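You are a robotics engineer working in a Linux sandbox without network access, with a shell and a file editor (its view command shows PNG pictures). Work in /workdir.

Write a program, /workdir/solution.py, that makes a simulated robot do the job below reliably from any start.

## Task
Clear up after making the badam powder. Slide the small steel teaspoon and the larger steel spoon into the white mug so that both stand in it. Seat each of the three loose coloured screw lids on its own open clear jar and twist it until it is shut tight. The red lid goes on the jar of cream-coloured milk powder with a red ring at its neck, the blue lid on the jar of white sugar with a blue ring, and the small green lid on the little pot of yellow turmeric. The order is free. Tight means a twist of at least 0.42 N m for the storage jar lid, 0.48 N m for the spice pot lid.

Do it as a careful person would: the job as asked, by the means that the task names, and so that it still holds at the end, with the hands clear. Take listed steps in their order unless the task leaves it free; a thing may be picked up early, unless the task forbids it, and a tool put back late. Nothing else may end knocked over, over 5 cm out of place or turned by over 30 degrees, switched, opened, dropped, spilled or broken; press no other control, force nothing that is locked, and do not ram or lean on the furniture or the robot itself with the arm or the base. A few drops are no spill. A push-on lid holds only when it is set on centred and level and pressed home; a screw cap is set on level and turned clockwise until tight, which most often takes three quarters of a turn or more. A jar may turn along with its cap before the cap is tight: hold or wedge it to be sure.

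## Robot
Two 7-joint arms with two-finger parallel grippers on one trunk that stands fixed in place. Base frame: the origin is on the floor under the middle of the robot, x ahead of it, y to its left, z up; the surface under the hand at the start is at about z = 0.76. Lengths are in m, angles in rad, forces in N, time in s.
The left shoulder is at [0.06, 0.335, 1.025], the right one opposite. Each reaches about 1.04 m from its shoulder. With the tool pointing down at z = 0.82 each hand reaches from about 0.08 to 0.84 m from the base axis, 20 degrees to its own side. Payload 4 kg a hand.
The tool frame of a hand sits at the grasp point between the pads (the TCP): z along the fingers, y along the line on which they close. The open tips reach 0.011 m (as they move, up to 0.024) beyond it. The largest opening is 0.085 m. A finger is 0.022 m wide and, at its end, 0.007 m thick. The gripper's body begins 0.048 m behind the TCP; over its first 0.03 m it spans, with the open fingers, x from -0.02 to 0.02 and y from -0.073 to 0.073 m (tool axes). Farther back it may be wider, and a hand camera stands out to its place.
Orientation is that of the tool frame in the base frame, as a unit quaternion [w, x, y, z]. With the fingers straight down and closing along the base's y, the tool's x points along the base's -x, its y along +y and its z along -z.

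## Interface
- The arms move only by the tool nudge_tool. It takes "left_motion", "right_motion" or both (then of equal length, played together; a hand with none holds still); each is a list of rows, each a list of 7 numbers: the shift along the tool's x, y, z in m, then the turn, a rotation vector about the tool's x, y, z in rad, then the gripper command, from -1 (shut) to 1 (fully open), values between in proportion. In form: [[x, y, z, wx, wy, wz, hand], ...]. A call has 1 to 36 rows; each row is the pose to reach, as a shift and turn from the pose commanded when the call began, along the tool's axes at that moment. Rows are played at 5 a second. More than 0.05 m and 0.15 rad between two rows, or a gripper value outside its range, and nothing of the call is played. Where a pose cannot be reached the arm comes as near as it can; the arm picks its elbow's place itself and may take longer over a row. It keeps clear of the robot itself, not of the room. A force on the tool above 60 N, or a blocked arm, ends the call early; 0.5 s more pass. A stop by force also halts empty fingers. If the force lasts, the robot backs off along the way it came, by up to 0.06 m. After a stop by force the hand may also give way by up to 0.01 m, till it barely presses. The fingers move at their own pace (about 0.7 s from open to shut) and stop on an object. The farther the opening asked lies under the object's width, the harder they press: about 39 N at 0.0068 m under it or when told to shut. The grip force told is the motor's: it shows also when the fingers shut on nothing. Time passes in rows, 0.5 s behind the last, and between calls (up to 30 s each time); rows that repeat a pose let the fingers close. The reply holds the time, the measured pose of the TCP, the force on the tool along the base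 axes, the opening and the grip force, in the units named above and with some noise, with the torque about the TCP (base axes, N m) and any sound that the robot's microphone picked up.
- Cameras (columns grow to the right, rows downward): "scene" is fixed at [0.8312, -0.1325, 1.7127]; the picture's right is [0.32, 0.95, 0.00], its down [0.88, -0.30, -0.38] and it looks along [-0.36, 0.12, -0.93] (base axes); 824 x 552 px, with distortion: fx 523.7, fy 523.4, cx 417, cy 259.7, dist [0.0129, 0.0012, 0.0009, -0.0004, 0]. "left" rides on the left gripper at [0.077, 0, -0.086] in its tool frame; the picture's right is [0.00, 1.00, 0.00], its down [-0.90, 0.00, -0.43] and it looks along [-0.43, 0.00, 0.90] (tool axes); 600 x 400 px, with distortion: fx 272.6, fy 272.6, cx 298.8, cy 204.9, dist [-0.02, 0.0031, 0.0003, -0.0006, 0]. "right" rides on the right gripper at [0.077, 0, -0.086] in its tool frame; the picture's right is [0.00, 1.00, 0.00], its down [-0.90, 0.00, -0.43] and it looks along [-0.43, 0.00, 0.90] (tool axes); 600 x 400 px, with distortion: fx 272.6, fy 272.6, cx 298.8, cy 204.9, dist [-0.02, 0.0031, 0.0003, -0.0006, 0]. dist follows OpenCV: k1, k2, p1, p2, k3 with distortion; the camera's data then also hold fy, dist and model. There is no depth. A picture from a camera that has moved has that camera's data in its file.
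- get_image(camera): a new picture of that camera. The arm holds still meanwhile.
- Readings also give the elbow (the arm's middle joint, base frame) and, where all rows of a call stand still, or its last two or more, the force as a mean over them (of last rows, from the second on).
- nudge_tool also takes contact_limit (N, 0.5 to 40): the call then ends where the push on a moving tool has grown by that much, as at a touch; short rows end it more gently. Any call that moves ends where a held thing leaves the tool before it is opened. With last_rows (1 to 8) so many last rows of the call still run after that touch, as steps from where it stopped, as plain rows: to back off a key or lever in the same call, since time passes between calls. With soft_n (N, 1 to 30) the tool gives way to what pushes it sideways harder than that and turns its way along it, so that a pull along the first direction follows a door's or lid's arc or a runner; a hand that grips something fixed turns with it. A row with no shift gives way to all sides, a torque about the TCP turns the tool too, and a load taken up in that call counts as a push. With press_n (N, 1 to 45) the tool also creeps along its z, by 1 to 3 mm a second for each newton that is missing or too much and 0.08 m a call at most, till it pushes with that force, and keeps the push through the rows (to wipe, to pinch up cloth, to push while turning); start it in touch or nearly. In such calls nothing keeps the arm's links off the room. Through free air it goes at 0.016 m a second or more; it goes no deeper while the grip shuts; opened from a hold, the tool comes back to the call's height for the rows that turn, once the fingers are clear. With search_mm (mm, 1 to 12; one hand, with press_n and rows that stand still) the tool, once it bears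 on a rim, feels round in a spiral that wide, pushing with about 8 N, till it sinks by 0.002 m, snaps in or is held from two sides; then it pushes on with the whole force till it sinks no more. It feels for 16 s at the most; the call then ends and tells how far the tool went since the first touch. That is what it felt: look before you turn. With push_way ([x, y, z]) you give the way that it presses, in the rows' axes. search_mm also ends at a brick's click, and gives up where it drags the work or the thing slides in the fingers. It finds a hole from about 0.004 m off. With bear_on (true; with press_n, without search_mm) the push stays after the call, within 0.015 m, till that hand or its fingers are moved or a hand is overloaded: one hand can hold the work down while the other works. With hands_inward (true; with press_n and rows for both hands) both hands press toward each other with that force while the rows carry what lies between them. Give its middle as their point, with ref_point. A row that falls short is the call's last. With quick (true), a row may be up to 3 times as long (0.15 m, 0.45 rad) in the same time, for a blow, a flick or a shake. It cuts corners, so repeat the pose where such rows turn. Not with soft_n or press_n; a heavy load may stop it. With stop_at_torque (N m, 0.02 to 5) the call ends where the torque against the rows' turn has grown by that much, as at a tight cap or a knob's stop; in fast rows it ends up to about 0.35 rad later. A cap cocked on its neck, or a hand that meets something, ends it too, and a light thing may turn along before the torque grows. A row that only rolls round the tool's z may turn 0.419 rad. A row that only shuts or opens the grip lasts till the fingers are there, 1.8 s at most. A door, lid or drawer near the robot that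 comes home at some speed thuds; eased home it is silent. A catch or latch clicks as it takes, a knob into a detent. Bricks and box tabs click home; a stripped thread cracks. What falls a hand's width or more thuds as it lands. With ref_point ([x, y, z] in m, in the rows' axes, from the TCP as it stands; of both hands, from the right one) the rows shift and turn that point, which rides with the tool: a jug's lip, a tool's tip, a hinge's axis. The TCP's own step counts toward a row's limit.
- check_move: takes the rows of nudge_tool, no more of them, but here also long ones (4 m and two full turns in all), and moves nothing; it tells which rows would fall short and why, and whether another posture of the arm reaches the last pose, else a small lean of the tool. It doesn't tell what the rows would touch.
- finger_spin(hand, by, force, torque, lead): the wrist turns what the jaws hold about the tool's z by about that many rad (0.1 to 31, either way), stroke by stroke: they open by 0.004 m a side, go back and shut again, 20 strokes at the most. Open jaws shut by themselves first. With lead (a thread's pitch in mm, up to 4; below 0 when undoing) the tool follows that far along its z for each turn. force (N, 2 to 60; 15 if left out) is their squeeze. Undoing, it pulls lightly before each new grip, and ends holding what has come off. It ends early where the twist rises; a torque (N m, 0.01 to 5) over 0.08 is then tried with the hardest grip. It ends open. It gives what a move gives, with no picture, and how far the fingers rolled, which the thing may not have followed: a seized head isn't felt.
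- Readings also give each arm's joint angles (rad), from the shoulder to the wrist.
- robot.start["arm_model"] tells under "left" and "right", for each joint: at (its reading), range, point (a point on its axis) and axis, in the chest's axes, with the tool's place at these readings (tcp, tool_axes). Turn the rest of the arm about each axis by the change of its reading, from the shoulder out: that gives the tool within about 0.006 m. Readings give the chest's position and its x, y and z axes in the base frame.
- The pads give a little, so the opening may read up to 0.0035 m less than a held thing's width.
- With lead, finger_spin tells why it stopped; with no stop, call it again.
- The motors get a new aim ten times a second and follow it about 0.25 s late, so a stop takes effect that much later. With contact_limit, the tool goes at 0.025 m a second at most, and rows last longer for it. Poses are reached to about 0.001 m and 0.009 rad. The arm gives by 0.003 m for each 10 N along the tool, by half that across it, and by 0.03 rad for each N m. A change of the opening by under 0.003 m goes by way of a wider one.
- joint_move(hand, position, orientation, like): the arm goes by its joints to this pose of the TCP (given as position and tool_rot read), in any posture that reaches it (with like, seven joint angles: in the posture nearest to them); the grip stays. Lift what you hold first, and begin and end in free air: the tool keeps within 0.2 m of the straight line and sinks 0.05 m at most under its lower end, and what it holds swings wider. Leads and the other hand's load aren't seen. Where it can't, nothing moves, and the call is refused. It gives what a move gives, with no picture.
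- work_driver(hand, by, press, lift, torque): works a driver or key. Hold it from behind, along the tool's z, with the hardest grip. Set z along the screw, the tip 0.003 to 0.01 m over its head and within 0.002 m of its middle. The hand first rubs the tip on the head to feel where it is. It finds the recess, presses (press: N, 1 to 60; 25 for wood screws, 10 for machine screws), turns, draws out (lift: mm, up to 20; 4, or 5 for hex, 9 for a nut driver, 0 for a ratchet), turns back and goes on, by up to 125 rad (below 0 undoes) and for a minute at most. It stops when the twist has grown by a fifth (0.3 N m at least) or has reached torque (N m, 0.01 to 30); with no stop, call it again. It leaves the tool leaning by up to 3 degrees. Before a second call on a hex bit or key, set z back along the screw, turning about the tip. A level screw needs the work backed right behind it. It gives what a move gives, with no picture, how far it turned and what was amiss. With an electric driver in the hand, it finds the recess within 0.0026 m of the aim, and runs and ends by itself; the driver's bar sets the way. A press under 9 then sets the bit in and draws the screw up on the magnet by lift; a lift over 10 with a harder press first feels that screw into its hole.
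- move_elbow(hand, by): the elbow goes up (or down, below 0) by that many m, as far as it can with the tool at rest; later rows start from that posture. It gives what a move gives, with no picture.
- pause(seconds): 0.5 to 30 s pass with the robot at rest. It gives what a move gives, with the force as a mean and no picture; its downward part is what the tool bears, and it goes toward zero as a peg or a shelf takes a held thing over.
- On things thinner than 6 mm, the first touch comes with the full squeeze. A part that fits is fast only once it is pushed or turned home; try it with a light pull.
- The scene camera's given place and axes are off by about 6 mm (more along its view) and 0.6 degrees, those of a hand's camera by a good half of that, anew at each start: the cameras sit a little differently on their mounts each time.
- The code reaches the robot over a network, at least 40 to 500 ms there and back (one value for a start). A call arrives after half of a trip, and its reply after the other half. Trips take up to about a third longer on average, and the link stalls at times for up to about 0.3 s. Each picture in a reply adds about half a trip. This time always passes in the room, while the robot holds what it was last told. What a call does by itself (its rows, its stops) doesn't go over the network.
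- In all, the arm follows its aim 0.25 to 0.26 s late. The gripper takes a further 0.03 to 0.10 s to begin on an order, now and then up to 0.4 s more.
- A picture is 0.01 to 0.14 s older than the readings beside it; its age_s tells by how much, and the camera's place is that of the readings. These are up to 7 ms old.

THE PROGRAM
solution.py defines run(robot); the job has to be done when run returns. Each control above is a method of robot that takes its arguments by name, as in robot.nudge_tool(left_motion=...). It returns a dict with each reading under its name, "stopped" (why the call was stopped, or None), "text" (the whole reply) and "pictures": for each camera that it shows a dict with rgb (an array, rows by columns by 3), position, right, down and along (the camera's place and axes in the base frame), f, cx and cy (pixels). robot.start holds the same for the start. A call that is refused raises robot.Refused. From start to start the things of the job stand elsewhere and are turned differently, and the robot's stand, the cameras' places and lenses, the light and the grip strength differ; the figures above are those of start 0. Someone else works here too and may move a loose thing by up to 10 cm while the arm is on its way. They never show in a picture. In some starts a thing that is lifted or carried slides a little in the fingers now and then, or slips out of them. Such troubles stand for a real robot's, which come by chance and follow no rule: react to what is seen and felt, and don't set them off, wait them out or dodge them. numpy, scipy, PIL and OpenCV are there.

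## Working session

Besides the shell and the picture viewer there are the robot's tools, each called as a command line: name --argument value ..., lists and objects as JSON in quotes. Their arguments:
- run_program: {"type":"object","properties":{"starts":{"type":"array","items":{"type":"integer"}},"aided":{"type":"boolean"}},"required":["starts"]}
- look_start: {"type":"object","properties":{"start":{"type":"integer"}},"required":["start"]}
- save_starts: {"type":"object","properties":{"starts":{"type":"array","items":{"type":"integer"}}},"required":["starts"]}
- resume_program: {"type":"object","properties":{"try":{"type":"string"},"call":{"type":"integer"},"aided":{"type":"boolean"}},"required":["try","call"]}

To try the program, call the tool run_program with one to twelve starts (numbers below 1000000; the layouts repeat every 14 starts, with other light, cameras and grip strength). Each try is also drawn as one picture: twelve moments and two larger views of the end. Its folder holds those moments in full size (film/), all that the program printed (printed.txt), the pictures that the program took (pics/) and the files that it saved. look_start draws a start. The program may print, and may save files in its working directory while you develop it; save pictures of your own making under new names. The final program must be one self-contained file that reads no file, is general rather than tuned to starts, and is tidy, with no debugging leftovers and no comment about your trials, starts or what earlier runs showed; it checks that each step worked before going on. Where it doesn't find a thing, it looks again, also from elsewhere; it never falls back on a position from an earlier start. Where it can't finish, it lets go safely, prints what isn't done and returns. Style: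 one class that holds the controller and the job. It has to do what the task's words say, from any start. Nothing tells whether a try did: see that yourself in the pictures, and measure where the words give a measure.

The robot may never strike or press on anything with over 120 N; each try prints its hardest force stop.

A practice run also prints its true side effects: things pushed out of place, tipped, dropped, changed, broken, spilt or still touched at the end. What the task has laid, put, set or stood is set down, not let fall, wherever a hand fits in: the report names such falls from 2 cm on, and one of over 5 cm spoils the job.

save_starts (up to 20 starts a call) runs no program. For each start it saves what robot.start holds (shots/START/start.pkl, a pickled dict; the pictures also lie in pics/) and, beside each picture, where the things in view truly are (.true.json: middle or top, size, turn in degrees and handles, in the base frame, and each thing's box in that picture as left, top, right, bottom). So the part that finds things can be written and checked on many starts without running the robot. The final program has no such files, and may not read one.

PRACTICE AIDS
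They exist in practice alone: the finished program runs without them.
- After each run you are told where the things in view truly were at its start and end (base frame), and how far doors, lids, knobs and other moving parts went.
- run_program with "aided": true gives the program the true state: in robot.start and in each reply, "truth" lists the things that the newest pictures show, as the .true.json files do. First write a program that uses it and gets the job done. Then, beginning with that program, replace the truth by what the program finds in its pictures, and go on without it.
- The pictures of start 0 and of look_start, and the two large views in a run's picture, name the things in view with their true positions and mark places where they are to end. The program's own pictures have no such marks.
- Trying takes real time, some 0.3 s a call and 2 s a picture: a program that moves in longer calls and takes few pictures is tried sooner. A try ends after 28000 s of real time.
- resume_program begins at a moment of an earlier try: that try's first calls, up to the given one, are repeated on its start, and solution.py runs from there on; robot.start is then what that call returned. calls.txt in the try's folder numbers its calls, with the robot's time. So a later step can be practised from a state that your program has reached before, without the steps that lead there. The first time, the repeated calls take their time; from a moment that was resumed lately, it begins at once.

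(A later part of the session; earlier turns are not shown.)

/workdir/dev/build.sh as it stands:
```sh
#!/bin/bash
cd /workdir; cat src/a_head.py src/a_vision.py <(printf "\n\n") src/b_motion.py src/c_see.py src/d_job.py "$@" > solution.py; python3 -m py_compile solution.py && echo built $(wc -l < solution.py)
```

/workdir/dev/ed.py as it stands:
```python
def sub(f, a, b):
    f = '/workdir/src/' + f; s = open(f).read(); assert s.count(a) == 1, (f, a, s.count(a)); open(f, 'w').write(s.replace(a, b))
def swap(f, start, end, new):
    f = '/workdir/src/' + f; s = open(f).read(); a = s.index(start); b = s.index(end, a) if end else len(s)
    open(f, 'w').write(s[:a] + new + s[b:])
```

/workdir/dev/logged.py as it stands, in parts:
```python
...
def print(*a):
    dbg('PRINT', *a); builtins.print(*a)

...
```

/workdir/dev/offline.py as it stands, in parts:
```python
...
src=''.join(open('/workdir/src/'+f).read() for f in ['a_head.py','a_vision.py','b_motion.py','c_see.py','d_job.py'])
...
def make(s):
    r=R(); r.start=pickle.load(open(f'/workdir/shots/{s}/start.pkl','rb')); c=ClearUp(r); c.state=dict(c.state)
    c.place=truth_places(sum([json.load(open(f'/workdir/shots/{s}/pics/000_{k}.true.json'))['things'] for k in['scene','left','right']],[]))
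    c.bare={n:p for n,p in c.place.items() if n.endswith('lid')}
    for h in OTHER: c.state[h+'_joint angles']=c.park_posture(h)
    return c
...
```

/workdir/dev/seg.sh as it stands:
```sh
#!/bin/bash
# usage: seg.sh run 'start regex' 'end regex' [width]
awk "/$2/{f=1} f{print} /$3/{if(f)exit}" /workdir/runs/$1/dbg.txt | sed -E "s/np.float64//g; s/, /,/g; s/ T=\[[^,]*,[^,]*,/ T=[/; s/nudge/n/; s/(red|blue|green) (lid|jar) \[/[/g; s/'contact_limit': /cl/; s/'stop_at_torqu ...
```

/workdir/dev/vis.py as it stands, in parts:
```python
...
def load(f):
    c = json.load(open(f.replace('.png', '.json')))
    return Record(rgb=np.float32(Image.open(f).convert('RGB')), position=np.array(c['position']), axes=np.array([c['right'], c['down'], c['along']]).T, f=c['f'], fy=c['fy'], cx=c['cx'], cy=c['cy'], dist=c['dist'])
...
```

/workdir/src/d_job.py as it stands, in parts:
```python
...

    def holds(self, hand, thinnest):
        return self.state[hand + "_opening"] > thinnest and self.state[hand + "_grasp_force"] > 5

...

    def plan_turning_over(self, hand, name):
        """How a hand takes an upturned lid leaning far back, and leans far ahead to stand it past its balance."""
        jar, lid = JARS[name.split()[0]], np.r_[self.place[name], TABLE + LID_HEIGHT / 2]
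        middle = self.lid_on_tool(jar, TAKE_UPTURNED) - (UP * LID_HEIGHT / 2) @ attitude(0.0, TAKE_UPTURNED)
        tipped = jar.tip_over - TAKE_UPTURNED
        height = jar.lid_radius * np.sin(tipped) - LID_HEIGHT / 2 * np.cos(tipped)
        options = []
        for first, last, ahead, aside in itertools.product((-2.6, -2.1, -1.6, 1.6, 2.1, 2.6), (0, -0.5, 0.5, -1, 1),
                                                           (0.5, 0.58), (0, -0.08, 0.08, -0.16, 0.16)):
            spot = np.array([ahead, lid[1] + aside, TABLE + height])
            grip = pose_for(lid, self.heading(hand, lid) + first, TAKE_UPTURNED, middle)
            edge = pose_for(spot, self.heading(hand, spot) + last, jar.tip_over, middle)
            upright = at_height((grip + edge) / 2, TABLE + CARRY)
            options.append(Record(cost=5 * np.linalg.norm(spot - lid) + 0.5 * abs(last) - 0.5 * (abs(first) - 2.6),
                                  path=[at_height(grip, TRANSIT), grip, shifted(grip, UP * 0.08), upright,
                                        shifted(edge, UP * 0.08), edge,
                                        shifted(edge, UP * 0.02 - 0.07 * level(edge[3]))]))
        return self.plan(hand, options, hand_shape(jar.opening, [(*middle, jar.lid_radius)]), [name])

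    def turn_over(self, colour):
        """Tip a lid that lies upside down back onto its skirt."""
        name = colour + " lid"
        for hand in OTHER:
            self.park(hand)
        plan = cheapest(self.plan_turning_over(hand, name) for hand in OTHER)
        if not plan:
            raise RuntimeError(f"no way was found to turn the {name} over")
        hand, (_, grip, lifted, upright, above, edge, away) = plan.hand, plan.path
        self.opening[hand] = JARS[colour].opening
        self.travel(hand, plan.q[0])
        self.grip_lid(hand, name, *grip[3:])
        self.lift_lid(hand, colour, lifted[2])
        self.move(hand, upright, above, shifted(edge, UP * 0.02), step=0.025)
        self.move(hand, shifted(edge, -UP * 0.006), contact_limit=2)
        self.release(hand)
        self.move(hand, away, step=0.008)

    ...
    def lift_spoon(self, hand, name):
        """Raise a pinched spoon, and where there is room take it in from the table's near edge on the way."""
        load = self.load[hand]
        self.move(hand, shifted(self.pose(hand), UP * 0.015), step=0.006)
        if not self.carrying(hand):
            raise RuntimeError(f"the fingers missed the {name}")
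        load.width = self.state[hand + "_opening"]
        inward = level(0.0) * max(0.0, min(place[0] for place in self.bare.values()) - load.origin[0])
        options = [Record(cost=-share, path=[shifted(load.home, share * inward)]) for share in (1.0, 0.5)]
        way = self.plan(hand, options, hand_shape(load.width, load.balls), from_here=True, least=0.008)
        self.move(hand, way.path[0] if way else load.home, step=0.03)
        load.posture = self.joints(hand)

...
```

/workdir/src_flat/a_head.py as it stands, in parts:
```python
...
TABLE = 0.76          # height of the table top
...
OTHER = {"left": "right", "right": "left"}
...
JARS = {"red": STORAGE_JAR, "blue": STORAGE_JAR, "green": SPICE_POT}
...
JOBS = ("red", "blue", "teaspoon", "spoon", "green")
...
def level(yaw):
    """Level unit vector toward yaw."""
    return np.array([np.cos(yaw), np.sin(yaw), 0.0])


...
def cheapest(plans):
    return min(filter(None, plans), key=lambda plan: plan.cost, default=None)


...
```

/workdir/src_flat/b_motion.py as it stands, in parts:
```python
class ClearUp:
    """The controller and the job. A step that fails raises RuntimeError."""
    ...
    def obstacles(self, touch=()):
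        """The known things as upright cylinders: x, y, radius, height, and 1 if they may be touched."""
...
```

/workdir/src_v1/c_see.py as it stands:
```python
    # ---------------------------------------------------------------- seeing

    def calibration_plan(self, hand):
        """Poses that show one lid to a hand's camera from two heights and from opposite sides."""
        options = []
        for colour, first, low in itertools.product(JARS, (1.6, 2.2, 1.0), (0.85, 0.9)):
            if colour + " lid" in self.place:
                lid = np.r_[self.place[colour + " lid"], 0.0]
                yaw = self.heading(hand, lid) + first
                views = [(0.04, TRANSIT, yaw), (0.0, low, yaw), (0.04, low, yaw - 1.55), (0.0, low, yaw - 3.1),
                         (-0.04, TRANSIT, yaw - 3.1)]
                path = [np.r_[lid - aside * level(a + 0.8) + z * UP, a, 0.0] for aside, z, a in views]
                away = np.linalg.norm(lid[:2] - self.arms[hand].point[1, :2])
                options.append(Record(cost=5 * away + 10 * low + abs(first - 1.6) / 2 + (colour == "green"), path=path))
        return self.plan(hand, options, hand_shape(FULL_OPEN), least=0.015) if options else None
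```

```bash
cd /workdir; dev/build.sh; md5sum solution.py final_040.py; dev/seg.sh 041_start139 '=== ROUND 0' 'ROUND 5 spoon' 260 | grep -v "spot\|picture" | sed -E 's/ p=\[[^ ]* *[^ ]* +[^ ]* +/ z=/; s/ y=[^ ]* pi=[^ ]* F=[^ ]* T=[^ ]*//' | cut -c1-150 | awk '/ROUND/ || /g=([3-9]|[0-9][0-9])/' | head -130
```

```text
built 1532
32db191f2da155b2805e777ba8888840  solution.py
32db191f2da155b2805e777ba8888840  final_040.py
=== ROUND 0
[29] 375.1 n l z=] o=.0091 g=24.4 | teaspoon [.429,-.019,.784] y-62 t18
[30] 378.6 n l z=y=2.04 pi=.00 F=[.2,-.2,.5] T=[.01] o=.0091 g=23.6 | teaspoon [.428,-.018,.783] y-62 t20
[31] 382.0 n l z=y=2.04 pi=.00 F=[-1.0,.0,-.9] T=[.0] o=.0091 g=23.6 | teaspoon [.428,-.017,.783] y-62 t20
[32] 385.5 n l z=] o=.0091 g=24.0 | teaspoon [.428,-.018,.782] y-62 t20
[33] 388.9 n l z=y=2.04 pi=.00 F=[-.5,.3,-.3] T=[.04] o=.0086 g=23.8 | teaspoon [.427,-.02,.783] y-61 t20
[34] 392.4 n l z=y=2.04 pi=.00 F=[.9,-.9,-.3] T=[-.02] o=.0092 g=23.5 | teaspoon [.429,-.019,.783] y-61 t20
[35] 395.8 n l z=y=2.04 pi=.00 F=[-.4,1.0,-.2] T=[.02] o=.0092 g=24.1 | teaspoon [.43,-.019,.783] y-61 t20
PRINT ROUND 0 teaspoon under .001 g 0 tilt 13 [18,18,20,20,20,20,20] z [.024,.023,.023,.022,.023,.023] .0092
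[36] 397.2 n l z=y=2.04 pi=.00 F=[-.1,1.1,5.5] T=[-.06] o=.0081 g=20.9 | teaspoon [.431,-.018,.768] y-58 t28
=== ROUND 1
[45] 409.8 n l z=y=2.19 pi=.00 F=[-.1,.4,2.8] T=[-.03] o=.0094 g=7.1 | teaspoon [.434,-.017,.767] y-55 t18
[46] 415.5 n l z=y=2.19 pi=.00 F=[-.7,.5,3.4] T=[-.02] o=.0094 g=7.4 | teaspoon [.435,-.017,.767] y-55 t18
[47] 416.9 n l z=y=2.19 pi=.00 F=[-.4,-.1,-1.0] T=[-.04] o=.0094 g=7.3 | teaspoon [.434,-.016,.786] y-55 t18
[48] 420.4 n l z=] o=.0094 g=7.1 | teaspoon [.434,-.017,.786] y-54 t18
[49] 423.8 n l z=] o=.0094 g=7.4 | teaspoon [.434,-.017,.785] y-54 t18
[50] 427.2 n l z=y=2.19 pi=.00 F=[-.3,1.0,-.1] T=[.02] o=.0094 g=7.2 | teaspoon [.436,-.017,.785] y-54 t18
[51] 430.7 n l z=y=2.19 pi=.00 F=[-.3,1.0,.8] T=[-.01] o=.0094 g=7.1 | teaspoon [.435,-.016,.785] y-54 t18
[52] 434.1 n l z=y=2.19 pi=.00 F=[-.2,.8,.2] T=[-.01] o=.0094 g=7.1 | teaspoon [.434,-.016,.785] y-54 t18
[53] 437.6 n l z=y=2.19 pi=.00 F=[-.6,-.3,-.7] T=[-.02] o=.0094 g=6.8 | teaspoon [.434,-.017,.785] y-54 t18
PRINT ROUND 1 teaspoon under .009 g 7.4 tilt 18 [18,18,18,18,18,18,18] z [.026,.026,.025,.025,.025,.025] .0094
[54] 439.0 n l z=y=2.19 pi=.00 F=[-.3,-.6,-.8] T=[-.02] o=.0094 g=7.0 | teaspoon [.435,-.016,.767] y-54 t18
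=== ROUND 2
[63] 450.1 n l z=y=2.20 pi=-.00 F=[1.2,-1.6,2.9] T=[.01] o=.009 g=9.8 | teaspoon [.434,-.017,.767] y-53 t17
[64] 450.9 n l z=y=2.20 pi=-.00 F=[.4,-.5,2.4] T=[.0] o=.009 g=10.1 | teaspoon [.434,-.017,.767] y-53 t17
[65] 452.4 n l z=y=2.20 pi=.00 F=[.0,-.4,-.5] T=[.01] o=.009 g=9.5 | teaspoon [.434,-.016,.784] y-53 t17
[66] 455.8 n l z=y=2.20 pi=.00 F=[.7,-.2,.1] T=[-.01] o=.009 g=9.9 | teaspoon [.435,-.016,.784] y-53 t17
[67] 459.3 n l z=] o=.009 g=9.9 | teaspoon [.434,-.016,.784] y-53 t17
[68] 462.7 n l z=y=2.20 pi=.00 F=[.3,-.1,-.7] T=[-.04] o=.009 g=9.5 | teaspoon [.434,-.016,.784] y-53 t17
[69] 466.2 n l z=y=2.20 pi=.00 F=[-.2,-.2,.1] T=[.01] o=.009 g=8.9 | teaspoon [.434,-.016,.784] y-53 t17
[70] 469.6 n l z=] o=.009 g=9.8 | teaspoon [.436,-.017,.785] y-53 t17
[71] 473.1 n l z=y=2.20 pi=.00 F=[-1.3,1.1,-.9] T=[.03] o=.009 g=9.9 | teaspoon [.435,-.017,.785] y-53 t17
PRINT ROUND 2 teaspoon under .002 g 10.1 tilt 18 [17,17,17,17,17,17,17] z [.024,.024,.024,.024,.024,.025] .009
[72] 474.5 n l z=y=2.20 pi=.00 F=[.5,.3,-.8] T=[.02] o=.009 g=9.4 | teaspoon [.435,-.017,.767] y-53 t17
=== ROUND 3
[81] 486.1 n l z=y=2.22 pi=-.00 F=[-.4,-.6,3.0] T=[.0] o=.0094 g=6.0 | teaspoon [.434,-.017,.767] y-52 t18
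[82] 487.6 n l z=y=2.22 pi=-.00 F=[-.1,.3,-.2] T=[.0] o=.0094 g=6.1 | teaspoon [.432,-.017,.785] y-52 t18
[83] 491.0 n l z=y=2.22 pi=-.00 F=[.8,.3,-.3] T=[.0] o=.0094 g=5.7 | teaspoon [.433,-.016,.785] y-52 t18
[84] 494.5 n l z=y=2.22 pi=-.00 F=[.1,-.3,-.8] T=[-.05] o=.0094 g=5.6 | teaspoon [.432,-.017,.784] y-52 t18
[85] 497.9 n l z=y=2.22 pi=-.00 F=[-.4,.6,-.1] T=[-.01] o=.0094 g=6.0 | teaspoon [.432,-.016,.784] y-52 t18
[86] 501.4 n l z=y=2.22 pi=-.00 F=[-1.1,.7,.2] T=[.02] o=.0094 g=6.0 | teaspoon [.433,-.016,.784] y-52 t18
[87] 504.8 n l z=y=2.22 pi=-.00 F=[.3,.4,-.2] T=[.01] o=.0094 g=6.2 | teaspoon [.433,-.016,.785] y-52 t18
[88] 508.3 n l z=y=2.22 pi=-.00 F=[-.9,-.1,-1.3] T=[.03] o=.0094 g=5.7 | teaspoon [.433,-.017,.784] y-52 t18
PRINT ROUND 3 teaspoon under .001 g 6 tilt 18 [18,18,18,18,18,18,18] z [.025,.025,.024,.024,.024,.025] .0094
[89] 509.9 n l z=y=2.22 pi=-.00 F=[.6,-1.0,1.2] T=[.0] o=.0094 g=5.8 | teaspoon [.433,-.018,.767] y-52 t18
=== ROUND 4
[98] 521.2 n l z=y=2.24 pi=.00 F=[1.6,-.3,4.1] T=[-.04] o=.0092 g=36.4 | teaspoon [.434,-.017,.767] y-51 t18
[99] 522.1 n l z=y=2.24 pi=.00 F=[1.6,.8,3.6] T=[-.03] o=.0092 g=36.1 | teaspoon [.434,-.017,.767] y-51 t18
[100] 523.5 n l z=y=2.24 pi=.00 F=[-.4,-.3,-1.4] T=[.0] o=.0028 g=22.8 | teaspoon [.433,-.016,.782] y-45 t87
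[101] 527.0 n l z=] o=.0028 g=22.7 | teaspoon [.434,-.016,.782] y-45 t88
[102] 530.4 n l z=y=2.24 pi=.00 F=[-1.1,.5,.2] T=[.01] o=.0028 g=23.3 | teaspoon [.434,-.015,.781] y-45 t88
[103] 533.9 n l z=y=2.24 pi=.00 F=[.1,.3,-1.0] T=[-.02] o=.0028 g=22.8 | teaspoon [.433,-.017,.78] y-45 t88
[104] 537.3 n l z=y=2.24 pi=.00 F=[.4,1.0,-.1] T=[.01] o=.0028 g=23.3 | teaspoon [.434,-.017,.782] y-45 t88
[105] 540.8 n l z=y=2.24 pi=.00 F=[.6,.1,-.8] T=[.0] o=.0028 g=23.4 | teaspoon [.434,-.017,.782] y-45 t88
[106] 544.2 n l z=y=2.24 pi=.00 F=[-.2,-.7,.0] T=[.0] o=.0028 g=23.0 | teaspoon [.432,-.016,.781] y-45 t88
PRINT ROUND 4 teaspoon under .009 g 36.1 tilt 18 [18,87,88,88,88,88,88] z [.022,.022,.021,.02,.022,.022] .0028
[107] 545.7 n l z=y=2.24 pi=.00 F=[-3.3,2.8,14.4] T=[-.02] o=.0028 g=23.0 | teaspoon [.434,-.016,.77] y-45 t87
=== ROUND 5
[114] 555.8 n l z=y=2.44 pi=.00 F=[.7,-.6,3.1] T=[.03] o=.0089 g=3.9 | teaspoon [.447,-.002,.767] y-40 t0
[131] 577.0 n l z=y=2.44 pi=.00 F=[.4,-1.0,3.4] T=[-.01] o=.0084 g=10.7 | teaspoon [.444,-.005,.767] y-42 t15
[132] 577.9 n l z=y=2.44 pi=.00 F=[-.4,-1.0,3.5] T=[.0] o=.0084 g=11.1 | teaspoon [.444,-.005,.767] y-42 t15
[133] 579.3 n l z=y=2.44 pi=.00 F=[.2,.9,.0] T=[-.02] o=.0084 g=9.9 | teaspoon [.445,-.006,.785] y-42 t16
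[134] 582.8 n l z=y=2.44 pi=.00 F=[.6,-.4,.5] T=[.02] o=.0084 g=10.4 | teaspoon [.446,-.005,.786] y-42 t17
[135] 586.2 n l z=] o=.0084 g=10.2 | teaspoon [.444,-.006,.785] y-43 t17
[136] 589.7 n l z=y=2.44 pi=.00 F=[-.2,-.3,-.7] T=[.01] o=.0084 g=10.0 | teaspoon [.444,-.005,.784] y-43 t17
[137] 593.3 n l z=y=2.44 pi=.00 F=[-.2,.4,-.4] T=[-.02] o=.0084 g=11.4 | teaspoon [.444,-.005,.785] y-43 t17
[138] 596.8 n l z=y=2.44 pi=.00 F=[.4,.4,-.4] T=[.0] o=.0084 g=10.2 | teaspoon [.444,-.005,.785] y-43 t17
[139] 600.2 n l z=y=2.44 pi=.00 F=[-.6,-.1,.0] T=[.0] o=.0084 g=9.9 | teaspoon [.444,-.005,.786] y-43 t17
PRINT ROUND 5 teaspoon under .002 g 11.1 tilt 13 [15,16,17,17,17,17,17] z [.025,.026,.025,.024,.025,.025] .0084
[140] 601.7 n l z=y=2.44 pi=.00 F=[.0,-.2,4.0] T=[.03] o=.0084 g=10.1 | teaspoon [.444,-.005,.77] y-43 t17
=== ROUND 0
[179] 667.7 n l z=y=.24 pi=-.01 F=[-.8,1.4,1.3] T=[-.01] o=.0116 g=4.4 | spoon [.451,.142,.769] y-166 t3 STOP stopped in row 2 (left hand): the held t
PRINT ROUND 0 spoon under .001 g 0 tilt 4 [4] z [] .0116
[180] 668.5 n l z=y=.24 pi=-.00 F=[.7,.4,-.6] T=[.01] o=.0116 g=4.2 | spoon [.453,.141,.769] y-166 t3
=== ROUND 1
[211] 710.9 n l z=y=.19 pi=.00 F=[-.3,.4,3.8] T=[.02] o=.0116 g=4.7 | spoon [.454,.135,.769] y-169 t0
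[212] 712.0 n l z=y=.19 pi=.00 F=[-.7,.5,2.6] T=[-.01] o=.0116 g=39.1 | spoon [.454,.135,.769] y-169 t0
[213] 713.4 n l z=y=.19 pi=.00 F=[.1,.2,.0] T=[-.01] o=.0116 g=39.7 | spoon [.454,.134,.786] y-169 t0
[214] 716.9 n l z=] o=.0116 g=39.1 | spoon [.455,.134,.784] y-169 t0
[215] 720.3 n l z=y=.19 pi=.00 F=[-.1,.8,.2] T=[.01] o=.0116 g=39.6 | spoon [.455,.134,.785] y-169 t0
[216] 723.8 n l z=y=.19 pi=.00 F=[.0,.0,-.1] T=[.02] o=.0116 g=39.8 | spoon [.455,.135,.784] y-169 t0
[217] 727.2 n l z=y=.19 pi=.00 F=[1.3,-.9,.7] T=[.01] o=.0116 g=40.1 | spoon [.455,.135,.785] y-169 t0
[218] 730.7 n l z=y=.19 pi=.00 F=[-.9,.2,-.2] T=[.03] o=.0116 g=39.7 | spoon [.454,.133,.785] y-169 t0
[219] 734.1 n l z=y=.19 pi=.00 F=[.5,.0,-.5] T=[.01] o=.0116 g=39.8 | spoon [.453,.134,.786] y-169 t0
PRINT ROUND 1 spoon under .009 g 39.1 tilt 0 [0,0,0,0,0,0,0] z [.026,.024,.025,.024,.025,.025] .0116
[220] 735.6 n l z=y=.19 pi=-.00 F=[-.9,-.5,-.1] T=[.03] o=.0116 g=39.6 | spoon [.455,.134,.769] y-169 t0
=== ROUND 2
[235] 753.7 n l z=y=.22 pi=.00 F=[.7,.2,4.3] T=[.0] o=.0117 g=4.7 | spoon [.456,.132,.769] y-168 t2
[251] 774.6 n l z=y=.26 pi=.00 F=[-.1,.0,2.7] T=[.02] o=.0114 g=4.4 | spoon [.455,.136,.769] y-166 t4
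[252] 775.7 n l z=y=.27 pi=.00 F=[-.3,1.0,2.5] T=[-.04] o=.0114 g=10.8 | spoon [.455,.135,.769] y-166 t4
[253] 777.1 n l z=] o=.0114 g=11.3 | spoon [.455,.137,.783] y-165 t4
[254] 780.6 n l z=y=.27 pi=.00 F=[1.1,-.4,.3] T=[.01] o=.0114 g=10.5 | spoon [.455,.137,.778] y-164 t8
[255] 784.0 n l z=y=.27 pi=.00 F=[-.5,-.9,-.1] T=[.0] o=.0114 g=10.7 | spoon [.454,.137,.778] y-164 t8
[256] 787.5 n l z=y=.27 pi=.00 F=[.5,.6,-.5] T=[.02] o=.0114 g=10.7 | spoon [.455,.138,.778] y-165 t8
[257] 790.9 n l z=] o=.0114 g=11.2 | spoon [.455,.137,.777] y-165 t8
[258] 794.4 n l z=y=.27 pi=.00 F=[.6,-.5,.4] T=[.0] o=.0114 g=10.6 | spoon [.456,.136,.777] y-165 t8
[259] 797.9 n l z=y=.27 pi=.00 F=[.0,-.1,-.8] T=[.01] o=.0114 g=10.6 | spoon [.455,.136,.777] y-165 t8
PRINT ROUND 2 spoon under .002 g 10.8 tilt 4 [4,4,8,8,8,8,8] z [.023,.018,.018,.018,.017,.017] .0114
[260] 799.3 n l z=y=.27 pi=.00 F=[.5,.8,.8] T=[.0] o=.0114 g=10.8 | spoon [.455,.137,.769] y-164 t3
=== ROUND 3
[292] 839.9 n l z=y=.20 pi=.00 F=[.1,-.4,3.2] T=[.0] o=.0118 g=3.5 | spoon [.456,.133,.769] y-169 t0
[293] 841.3 n l z=y=.20 pi=.00 F=[.5,-.6,-.6] T=[.01] o=.0118 g=3.6 | spoon [.456,.135,.777] y-168 t7
[294] 844.8 n l z=y=.20 pi=-.00 F=[.0,-.4,-.6] T=[-.02] o=.0118 g=3.2 | spoon [.456,.135,.777] y-168 t8
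PRINT ROUND 3 spoon under .001 g 3.5 tilt 0 [0,7,8,9,9,10,10] z [.017,.017,.018,.018,.018,.018] .0118
=== ROUND 4
[309] 875.0 n l z=y=.19 pi=-.00 F=[-.6,.4,4.4] T=[.05] o=.0116 g=6.5 | spoon [.457,.132,.769] y-170 t14
[310] 876.0 n l z=y=.19 pi=.00 F=[-.2,-.6,4.3] T=[.02] o=.0116 g=34.1 | spoon [.457,.132,.769] y-170 t14
[311] 877.5 n l z=] o=.0116 g=33.7 | spoon [.457,.132,.786] y-170 t14
[312] 880.9 n l z=y=.19 pi=.00 F=[.1,.3,.1] T=[-.02] o=.0116 g=33.6 | spoon [.457,.132,.785] y-170 t14
[313] 884.4 n l z=y=.19 pi=.00 F=[.1,-.2,.0] T=[-.01] o=.0116 g=33.8 | spoon [.458,.131,.784] y-170 t14
[314] 887.8 n l z=y=.19 pi=.00 F=[.1,-.3,.1] T=[-.01] o=.0116 g=33.9 | spoon [.459,.132,.784] y-170 t14
[315] 891.3 n l z=y=.19 pi=.00 F=[-.5,.2,-1.1] T=[.0] o=.0116 g=33.8 | spoon [.457,.133,.785] y-170 t14
[316] 894.7 n l z=] o=.0116 g=33.8 | spoon [.457,.133,.785] y-171 t14
[317] 898.2 n l z=y=.19 pi=.00 F=[-.1,.9,-.6] T=[.01] o=.0116 g=33.9 | spoon [.457,.133,.784] y-171 t14
PRINT ROUND 4 spoon under .009 g 34.1 tilt 14 [14,14,14,14,14,14,14] z [.026,.025,.024,.024,.025,.025] .0116
[318] 899.6 n l z=y=.19 pi=-.00 F=[.3,-.2,.6] T=[-.03] o=.0112 g=33.8 | spoon [.457,.132,.769] y-171 t17
=== ROUND 5
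[348] 937.8 n l z=y=.14 pi=.00 F=[-1.9,1.2,5.5] T=[-.01] o=.0118 g=5.7 | spoon [.457,.129,.769] y-172 t0
[349] 938.9 n l z=y=.14 pi=.00 F=[.8,-.3,3.2] T=[.03] o=.0118 g=17.2 | spoon [.457,.129,.769] y-172 t0
[350] 940.3 n l z=y=.14 pi=.00 F=[.0,.9,-.9] T=[.01] o=.0118 g=16.6 | spoon [.457,.129,.786] y-172 t0
[351] 943.8 n l z=y=.14 pi=.00 F=[-.2,-.4,.3] T=[.0] o=.0118 g=17.1 | spoon [.458,.13,.785] y-172 t0
[352] 947.2 n l z=y=.14 pi=.00 F=[-.8,-.3,-.7] T=[-.03] o=.0118 g=17.4 | spoon [.459,.13,.786] y-172 t0
[353] 950.7 n l z=y=.14 pi=.00 F=[.2,-.3,-.7] T=[-.05] o=.0118 g=17.4 | spoon [.458,.129,.785] y-172 t0
[354] 954.1 n l z=y=.14 pi=.00 F=[.6,.2,.3] T=[-.03] o=.0118 g=16.5 | spoon [.456,.129,.785] y-172 t0
[355] 957.6 n l z=y=.14 pi=.00 F=[.4,-.3,-1.5] T=[.02] o=.0118 g=17.0 | spoon [.456,.128,.785] y-172 t0
[356] 961.0 n l z=y=.14 pi=.00 F=[-1.0,.5,.3] T=[.0] o=.0118 g=17.1 | spoon [.457,.13,.785] y-172 t0
PRINT ROUND 5 spoon under .002 g 17.2 tilt 0 [0,0,0,0,0,0,0] z [.026,.025,.026,.025,.025,.025] .0118
```

```bash
cd /workdir; cat dev/offline.py; cat dev/flipplan.py; grep -l "turn_over\|upside" dev/*.py; grep -c . /dev/null; grep -l "t1[67][0-9]\|t180" runs/0[23]*/dbg.txt | head -20
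```

```text
import sys,json,pickle,time,numpy as np
np.set_printoptions(precision=3,suppress=True,linewidth=170)
src=''.join(open('/workdir/src/'+f).read() for f in ['a_head.py','a_vision.py','b_motion.py','c_see.py','d_job.py'])
exec(compile(src,'sol','exec'))
def truth_places(things):
    P={}; J=sorted({tuple(t['centre'][:2]) for t in things if t['name']=='storage jar'},key=lambda p:p[1]); L=sorted({tuple(t['centre'][:2]) for t in things if t['name']=='storage jar lid'},key=lambda p:p[1])
    P['red jar'],P['blue jar']=np.array(J[0]),np.array(J[-1]); P['red lid'],P['blue lid']=np.array(L[0]),np.array(L[-1])
    for t in things:
        if t['name']=='spice pot': P['green jar']=np.array(t['centre'][:2])
        if t['name']=='spice pot lid': P['green lid']=np.array(t['centre'][:2])
        if t['name']=='mug' and 'top' in t: P['mug']=np.array(t['top'][:2])
        if t['name'] in SPOONS: P[t['name']]=np.r_[t['centre'][:2],np.radians(t['yaw'])]
    return P
class R:
    class Refused(Exception): pass
def make(s):
    r=R(); r.start=pickle.load(open(f'/workdir/shots/{s}/start.pkl','rb')); c=ClearUp(r); c.state=dict(c.state)
    c.place=truth_places(sum([json.load(open(f'/workdir/shots/{s}/pics/000_{k}.true.json'))['things'] for k in['scene','left','right']],[]))
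    c.bare={n:p for n,p in c.place.items() if n.endswith('lid')}
    for h in OTHER: c.state[h+'_joint angles']=c.park_posture(h)
    return c
def trial(c,verbose=True):
    bad=[]
    for job in ["red","blue","teaspoon","spoon","green"]:
        t=time.time()
        if job in JARS:
            p=c.plan_lid(job+' lid')
            if p:
                hy=wrap(p.hold.path[-1][3]-c.heading(p.hold.hand,p.hold.path[-1]))
                if verbose: print(f'  {job:8} {p.hand:5} cost {p.cost:.2f} gap {p.gap:.3f} pitch {p.pitch} sweep {p.sweep} sw {p.swivel} minj4 {p.q[:,3].min():.2f} | hold cost {p.hold.cost:.2f} gap {p.hold.gap:.3f} swing {hy:.2f} pitch {p.hold.path[-1][4]:.2f} {p.hold.path[0][4]:.2f} sw {p.hold.swivel} maxj4 {p.hold.q[:,3].max():.2f} j6 {p.hold.q[:,5].min():.2f} t {time.time()-t:.1f}')
                del c.place[job+' lid']; c.done.add(job); c.capped.add(job)
        else:
            p=c.plan_spoon(job)
            if not p:
                p=c.plan_any_hold(job)
                if p:
                    if verbose: print(f'  {job:8} {p.hand:5} ASIDE cost {p.cost:.2f} gap {p.gap:.3f} along {p.along:.3f} lean {p.lean} askew {p.askew:.2f} t {time.time()-t:.1f}')
                    del c.place[job]; c.done.add(job)
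            else:
                s=c.plan_standing(job,p)
                if verbose: print(f'  {job:8} {p.hand:5} cost {p.cost:.2f} gap {p.gap:.3f} along {p.along} lean {p.lean} askew {p.askew} j7 {p.q[-1,6]:.2f} | stand cost {s.cost:.2f} gap {s.gap:.3f} swing {s.path[0][3]-c.heading(p.hand,c.place["mug"]):.2f} pitch {s.path[0][4]:.2f} t {time.time()-t:.1f}')
                del c.place[job]; c.done.add(job)
        if not p:
            bad.append(job)
            if verbose: print('  ',job,'NO PLAN',round(time.time()-t,1))
    return bad
if __name__=='__main__':
    for s in map(int,sys.argv[1:]):
        c=make(s); print(s,c.joints('left')); trial(c)
exec(open('/workdir/dev/offline.py').read().split("if __name__")[0])
rng=np.random.default_rng(int(sys.argv[1]))
def free(c,name):
    mine={name:c.place[name]}; P=c.place; c.place=mine; a=c.obstacles()[1:]; c.place={k:v for k,v in P.items() if k!=name}; b=c.obstacles()[1:]; c.place=P
    b=np.r_[b,[[0.715,-0.33,0.06,0,0]]]
    return (cdist(a[:,:2],b[:,:2])-a[:,2:3]-b[:,2]).min()>0.005 and P[name][0]>0.38
t0=time.time()
while time.time()-t0<float(sys.argv[2]):
    s=int(rng.integers(14)); c=make(s); col=('red','blue','green')[rng.integers(3)]; name=col+' lid'
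    for j in JOBS[:JOBS.index(col)]:
        c.done.add(j); c.place.pop(j+' lid' if j in JARS else j); c.capped.add(j)
    c.place[name]=c.place[name]+rng.uniform(0,0.13)*level(rng.uniform(0,6.28))[:2]
    if not free(c,name): continue
    t=time.time(); P=[c.plan_turning_over(h,name) for h in OTHER]
    print(s,name,c.place[name],[p and (p.hand,round(p.cost,2),round(p.gap,4),np.round(p.path[1][3],2),p.path[5].round(2).tolist()) for p in P],round(time.time()-t,1),flush=True)
dev/z1.py
0
runs/022_start13/dbg.txt
runs/023_start110/dbg.txt
runs/024_start0/dbg.txt
runs/024_start12/dbg.txt
runs/025_start104/dbg.txt
runs/025_start112/dbg.txt
runs/025_start117/dbg.txt
runs/027_start121/dbg.txt
runs/027_start133/dbg.txt
runs/039_start136/dbg.txt
```

```bash
cd /workdir/dev; nproc; cat > /tmp/fp.py <<'E'
exec(open('/workdir/dev/offline.py').read().split("if __name__")[0])
import textwrap
def free(c,name):
    mine={name:c.place[name]}; P=c.place; c.place=mine; a=c.obstacles()[1:]; c.place={k:v for k,v in P.items() if k!=name}; b=c.obstacles()[1:]; c.place=P
    return (cdist(a[:,:2],b[:,:2])-a[:,2:3]-b[:,2]).min()>0.005
a=src.index('    def plan_turning_over'); b=src.index('    def turn_over')
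body=textwrap.dedent(src[a:b]).replace('(0.5, 0.58)','np.add(min(p[0] for p in self.bare.values()), (0, 0.08))').replace('plan_turning_over','rel')
exec(body); ClearUp.rel=rel
rng=np.random.default_rng(int(sys.argv[1])); t0=time.time()
while time.time()-t0<200:
    s=int(rng.integers(14)); c=make(s); near=min(p[0] for p in c.bare.values())
    if abs(near-0.5)<0.01: continue
    c.bare=dict(c.bare); col=('red','blue','green')[rng.integers(3)]; name=col+' lid'
    for j in JOBS[:JOBS.index(col)]:
        c.done.add(j); c.place.pop(j+' lid' if j in JARS else j); c.capped.add(j)
    c.place[name]=c.place[name]+rng.uniform(0,0.13)*level(rng.uniform(0,6.28))[:2]
    if not free(c,name) or c.place[name][0]<near-0.08: continue
    A=cheapest(c.plan_turning_over(h,name) for h in OTHER); B=cheapest(c.rel(h,name) for h in OTHER)
    print(s,round(near,2),col,'old',A and round(A.cost,1),'new',B and round(B.cost,1),flush=True)
E
for i in 1 2; do OMP_NUM_THREADS=1 python3 /tmp/fp.py $i > /tmp/fp$i.txt & done; wait; cat /tmp/fp?.txt | awk '{k=$2" old="($5=="None"?"none":"ok")" new="($7=="None"?"none":"ok"); n[k]++} END{for(k in n) print k,n[k]}' | sort; grep -c "lid \[[^]]*\] y[-0-9.]* t1[678][0-9]" ../runs/0[23]*/dbg.txt | grep -v ":0"
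```

```text
2
0.45 old=ok new=ok 68
0.55 old=ok new=ok 27
../runs/023_start110/dbg.txt:45
../runs/024_start0/dbg.txt:65
../runs/024_start12/dbg.txt:97
```

```bash
cd /workdir/dev; python3 - <<'E'
from ed import *
sub('d_job.py', '''    def holds(self, hand, thinnest):''', '''    def well_inside(self):
        """How far ahead the nearest lid first lay: from there on, a thing is safe from the table's near edge."""
        return min(place[0] for place in self.bare.values())

    def holds(self, hand, thinnest):''')
sub('d_job.py', '''                                                           (0.5, 0.58), (0, -0.08, 0.08, -0.16, 0.16)):
            spot = np.array([ahead, lid[1] + aside, TABLE + height])''', '''                                                           (0, 0.08), (0, -0.08, 0.08, -0.16, 0.16)):
            spot = np.array([self.well_inside() + ahead, lid[1] + aside, TABLE + height])''')
sub('d_job.py', "max(0.0, min(place[0] for place in self.bare.values()) - load.origin[0])", "max(0.0, self.well_inside() - load.origin[0])")
E
cat z1.py; grep "PRINT" ../runs/024_start0/dbg.txt ../runs/024_start12/dbg.txt; python3 - <<'E'
exec(open('/workdir/dev/offline.py').read().split("if __name__")[0])
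for s in range(14): print(s, make(s).bare['red lid'], end='; ')
E
```

```text
class T(Logged):
    def work(self):
        self.let_go(); self.survey(); self.calibrate()
        for c in ('green', 'red', 'blue'):
            for k in range(4):
                try:
                    self.survey(); name = c + ' lid'; self.focus = [name]; dbg('=== flip', c, k)
                    plan = self.reach_for(name, self.plan_lid, hover=0.045)
                    dbg('UPSIDE', self.upside_down(plan.hand, name), self.true[name]['tilt'])
                    self.turn_over(c)
                except RuntimeError as e: print('Setback', e)
                self.let_go()
        self.look('scene'); pickle.dump(self.log, open('log.pkl', 'wb'))
def run(robot):
    T(robot).work()
../runs/024_start0/dbg.txt:PRINT Setback no way was found to handle the green lid
../runs/024_start0/dbg.txt:PRINT Setback no way was found to handle the green lid
../runs/024_start0/dbg.txt:PRINT Setback no way was found to handle the green lid
../runs/024_start0/dbg.txt:PRINT Setback no way was found to handle the green lid
0 [ 0.5  -0.12]; 1 [ 0.55 -0.07]; 2 [ 0.45 -0.17]; 3 [ 0.45 -0.12]; 4 [ 0.5  -0.12]; 5 [ 0.5  -0.12]; 6 [ 0.45 -0.12]; 7 [ 0.5  -0.07]; 8 [ 0.45 -0.12]; 9 [ 0.5  -0.17]; 10 [ 0.5  -0.07]; 11 [ 0.45 -0.12]; 12 [ 0.55 -0.07]; 13 [ 0.5  -0.17]; 
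```

```bash
cd /workdir; sed 's/range(4)/range(2)/' dev/z1.py > /tmp/z2.py; dev/build.sh dev/logged.py /tmp/z2.py
```

```text
built 1655
```

run_program --starts '[3,1]' --aided true

```text
start 3: the program ran to its end; ended at 394 s after 163 calls; force stops 0; side effects: none; picture: runs/042_start3/film.png
truly, at the start (base frame, m): teaspoon middle [0.378, 0.178, 0.767], turned -135.0 degrees; mug top [0.862, 0.039, 0.767], turned 120.0 degrees; spoon middle [0.356, 0.368, 0.769], turned -87.0 degrees; storage jar middle [0.62, 0.0, 0.821], turned -90.0 degrees; storage jar middle [0.63, 0.2, 0.821], turned -90.0 degrees; spice pot middle [0.586, -0.149, 0.804], turned -52.0 degrees; storage jar lid middle [0.48, 0.3, 0.767], turned -90.0 degrees; storage jar lid middle [0.45, -0.12, 0.767], turned -90.0 degrees; spice pot lid middle [0.5, -0.27, 0.767], turned -90.0 degrees; big grinder jar lid middle [0.671, -0.346, 0.78], turned -70.0 degrees
truly, at the end (base frame, m): teaspoon middle [0.378, 0.178, 0.767], turned -135.0 degrees; mug top [0.862, 0.039, 0.767], turned 120.0 degrees; spoon middle [0.356, 0.368, 0.769], turned -87.0 degrees; storage jar middle [0.62, 0.0, 0.821], turned -90.0 degrees; storage jar middle [0.63, 0.2, 0.821], turned -90.0 degrees; spice pot middle [0.586, -0.149, 0.804], turned -52.0 degrees; storage jar lid middle [0.513, 0.412, 0.767], turned -102.0 degrees; spice pot lid middle [0.506, -0.311, 0.767], turned -118.0 degrees; dial middle [0.67, -0.525, 0.808], turned to 0.0 degrees (shut 0.0, open 355.0)
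truly, parts that move: dial turns from 0 (shut) to 355 (open) degrees: 0 at the start, 0 to 0 on the way, 0 at the end; kitchen scale tare button slides from 0 (shut) to 2 (open) mm: -0 at the start, -0 to -0 on the way, -0 at the end; mixer speed dial turns from 0 (shut) to 120 (open) degrees: 0 at the start, 0 to 0 on the way, 0 at the end; small grinder jar beater turns from 0 (shut) to 360 (open) degrees: -0 at the start, -0 to -0 on the way, -0 at the end

start 1: the program ran to its end; ended at 482 s after 162 calls; force stops 0; side effects: none; picture: runs/042_start1/film.png
truly, at the start (base frame, m): teaspoon middle [0.476, -0.055, 0.767], turned 87.0 degrees; mug top [0.859, 0.166, 0.767], turned 19.0 degrees; spoon middle [0.481, 0.276, 0.769], turned 79.0 degrees; storage jar middle [0.72, 0.05, 0.821], turned -90.0 degrees; storage jar middle [0.73, 0.25, 0.821], turned -90.0 degrees; spice pot middle [0.689, -0.115, 0.804], turned 107.0 degrees; storage jar lid middle [0.55, -0.07, 0.767], turned -90.0 degrees; spice pot lid middle [0.6, -0.22, 0.767], turned -90.0 degrees; storage jar lid middle [0.58, 0.35, 0.767], turned -90.0 degrees
truly, at the end (base frame, m): teaspoon middle [0.476, -0.055, 0.767], turned 87.0 degrees; mug top [0.859, 0.166, 0.767], turned 19.0 degrees; spoon middle [0.481, 0.276, 0.769], turned 79.0 degrees; storage jar middle [0.72, 0.05, 0.821], turned -90.0 degrees; storage jar middle [0.73, 0.25, 0.821], turned -90.0 degrees; spice pot middle [0.689, -0.115, 0.804], turned 107.0 degrees; storage jar lid middle [0.537, -0.308, 0.767], turned -43.0 degrees
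truly, parts that move: kitchen scale tare button slides from 0 (shut) to 2 (open) mm: -0 at the start, -0 to -0 on the way, -0 at the end; dial turns from 0 (shut) to 355 (open) degrees: 0 at the start, 0 to 0 on the way, 0 at the end; mixer speed dial turns from 0 (shut) to 120 (open) degrees: 0 at the start, 0 to 0 on the way, 0 at the end; mixer pulse button slides from 0 (shut) to 4 (open) mm: -0 at the start, -0 to -0 on the way, -0 at the end; mixer motor coupler turns from 0 (shut) to 360 (open) degrees: -0 at the start, -0 to -0 on the way, -0 at the end
```

```bash
cd /workdir; dev/build.sh; for d in runs/042_*; do echo $d; grep "UPSIDE\|PRINT\|=== flip\|STOP\|REFUSED" $d/dbg.txt | cut -c1-150; grep -B3 "=== flip" $d/dbg.txt | grep -o "| [a-z]* lid .*" | uniq; tail -4 $d/dbg.txt | grep -o "| [a-z]* lid .*" | uniq; done
```

```text
built 1536
runs/042_start1
=== flip green 0
UPSIDE False 0
=== flip green 1
UPSIDE True 180
=== flip red 0
UPSIDE False 0
=== flip red 1
UPSIDE True 180
=== flip blue 0
UPSIDE False 0
=== flip blue 1
UPSIDE True 180
| blue lid [0.614, 0.226, 0.767] y-118.0 t0
runs/042_start3
=== flip green 0
UPSIDE False 0
=== flip green 1
UPSIDE True 180
=== flip red 0
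UPSIDE False 0
=== flip red 1
UPSIDE True 180
=== flip blue 0
UPSIDE False 0
=== flip blue 1
UPSIDE True 180
| blue lid [0.513, 0.412, 0.767] y-102.0 t0
```

```bash
cd /workdir; for d in runs/042_*; do for c in green red blue; do grep -o "| $c lid \[.*" $d/dbg.txt | tail -1 | cut -c1-70; done; done; dev/build.sh; grep -c "dbg\|truth\|pickle\|open(" solution.py; awk 'length>120' solution.py | wc -l; diff final_040.py solution.py; tail -5 solution.py
```

```text
| green lid [0.621, -0.254, 0.767] y-82.0 t0
| red lid [0.537, -0.308, 0.767] y-43.0 t0
| blue lid [0.614, 0.226, 0.767] y-118.0 t0
| green lid [0.506, -0.311, 0.767] y-118.0 t0
| red lid [0.447, -0.034, 0.767] y74.0 t0
| blue lid [0.513, 0.412, 0.767] y-102.0 t0
built 1536
0
0
897a898,901
>     def well_inside(self):
>         """How far ahead the nearest lid first lay: from there on, a thing is safe from the table's near edge."""
>         return min(place[0] for place in self.bare.values())
> 
1030,1031c1034,1035
<                                                            (0.5, 0.58), (0, -0.08, 0.08, -0.16, 0.16)):
<             spot = np.array([ahead, lid[1] + aside, TABLE + height])
---
>                                                            (0, 0.08), (0, -0.08, 0.08, -0.16, 0.16)):
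>             spot = np.array([self.well_inside() + ahead, lid[1] + aside, TABLE + height])
1380c1384
<         inward = level(0.0) * max(0.0, min(place[0] for place in self.bare.values()) - load.origin[0])
---
>         inward = level(0.0) * max(0.0, self.well_inside() - load.origin[0])
            print(f"Not done: the {colour} jar is not back in its place.")


def run(robot):
    ClearUp(robot).work()
```

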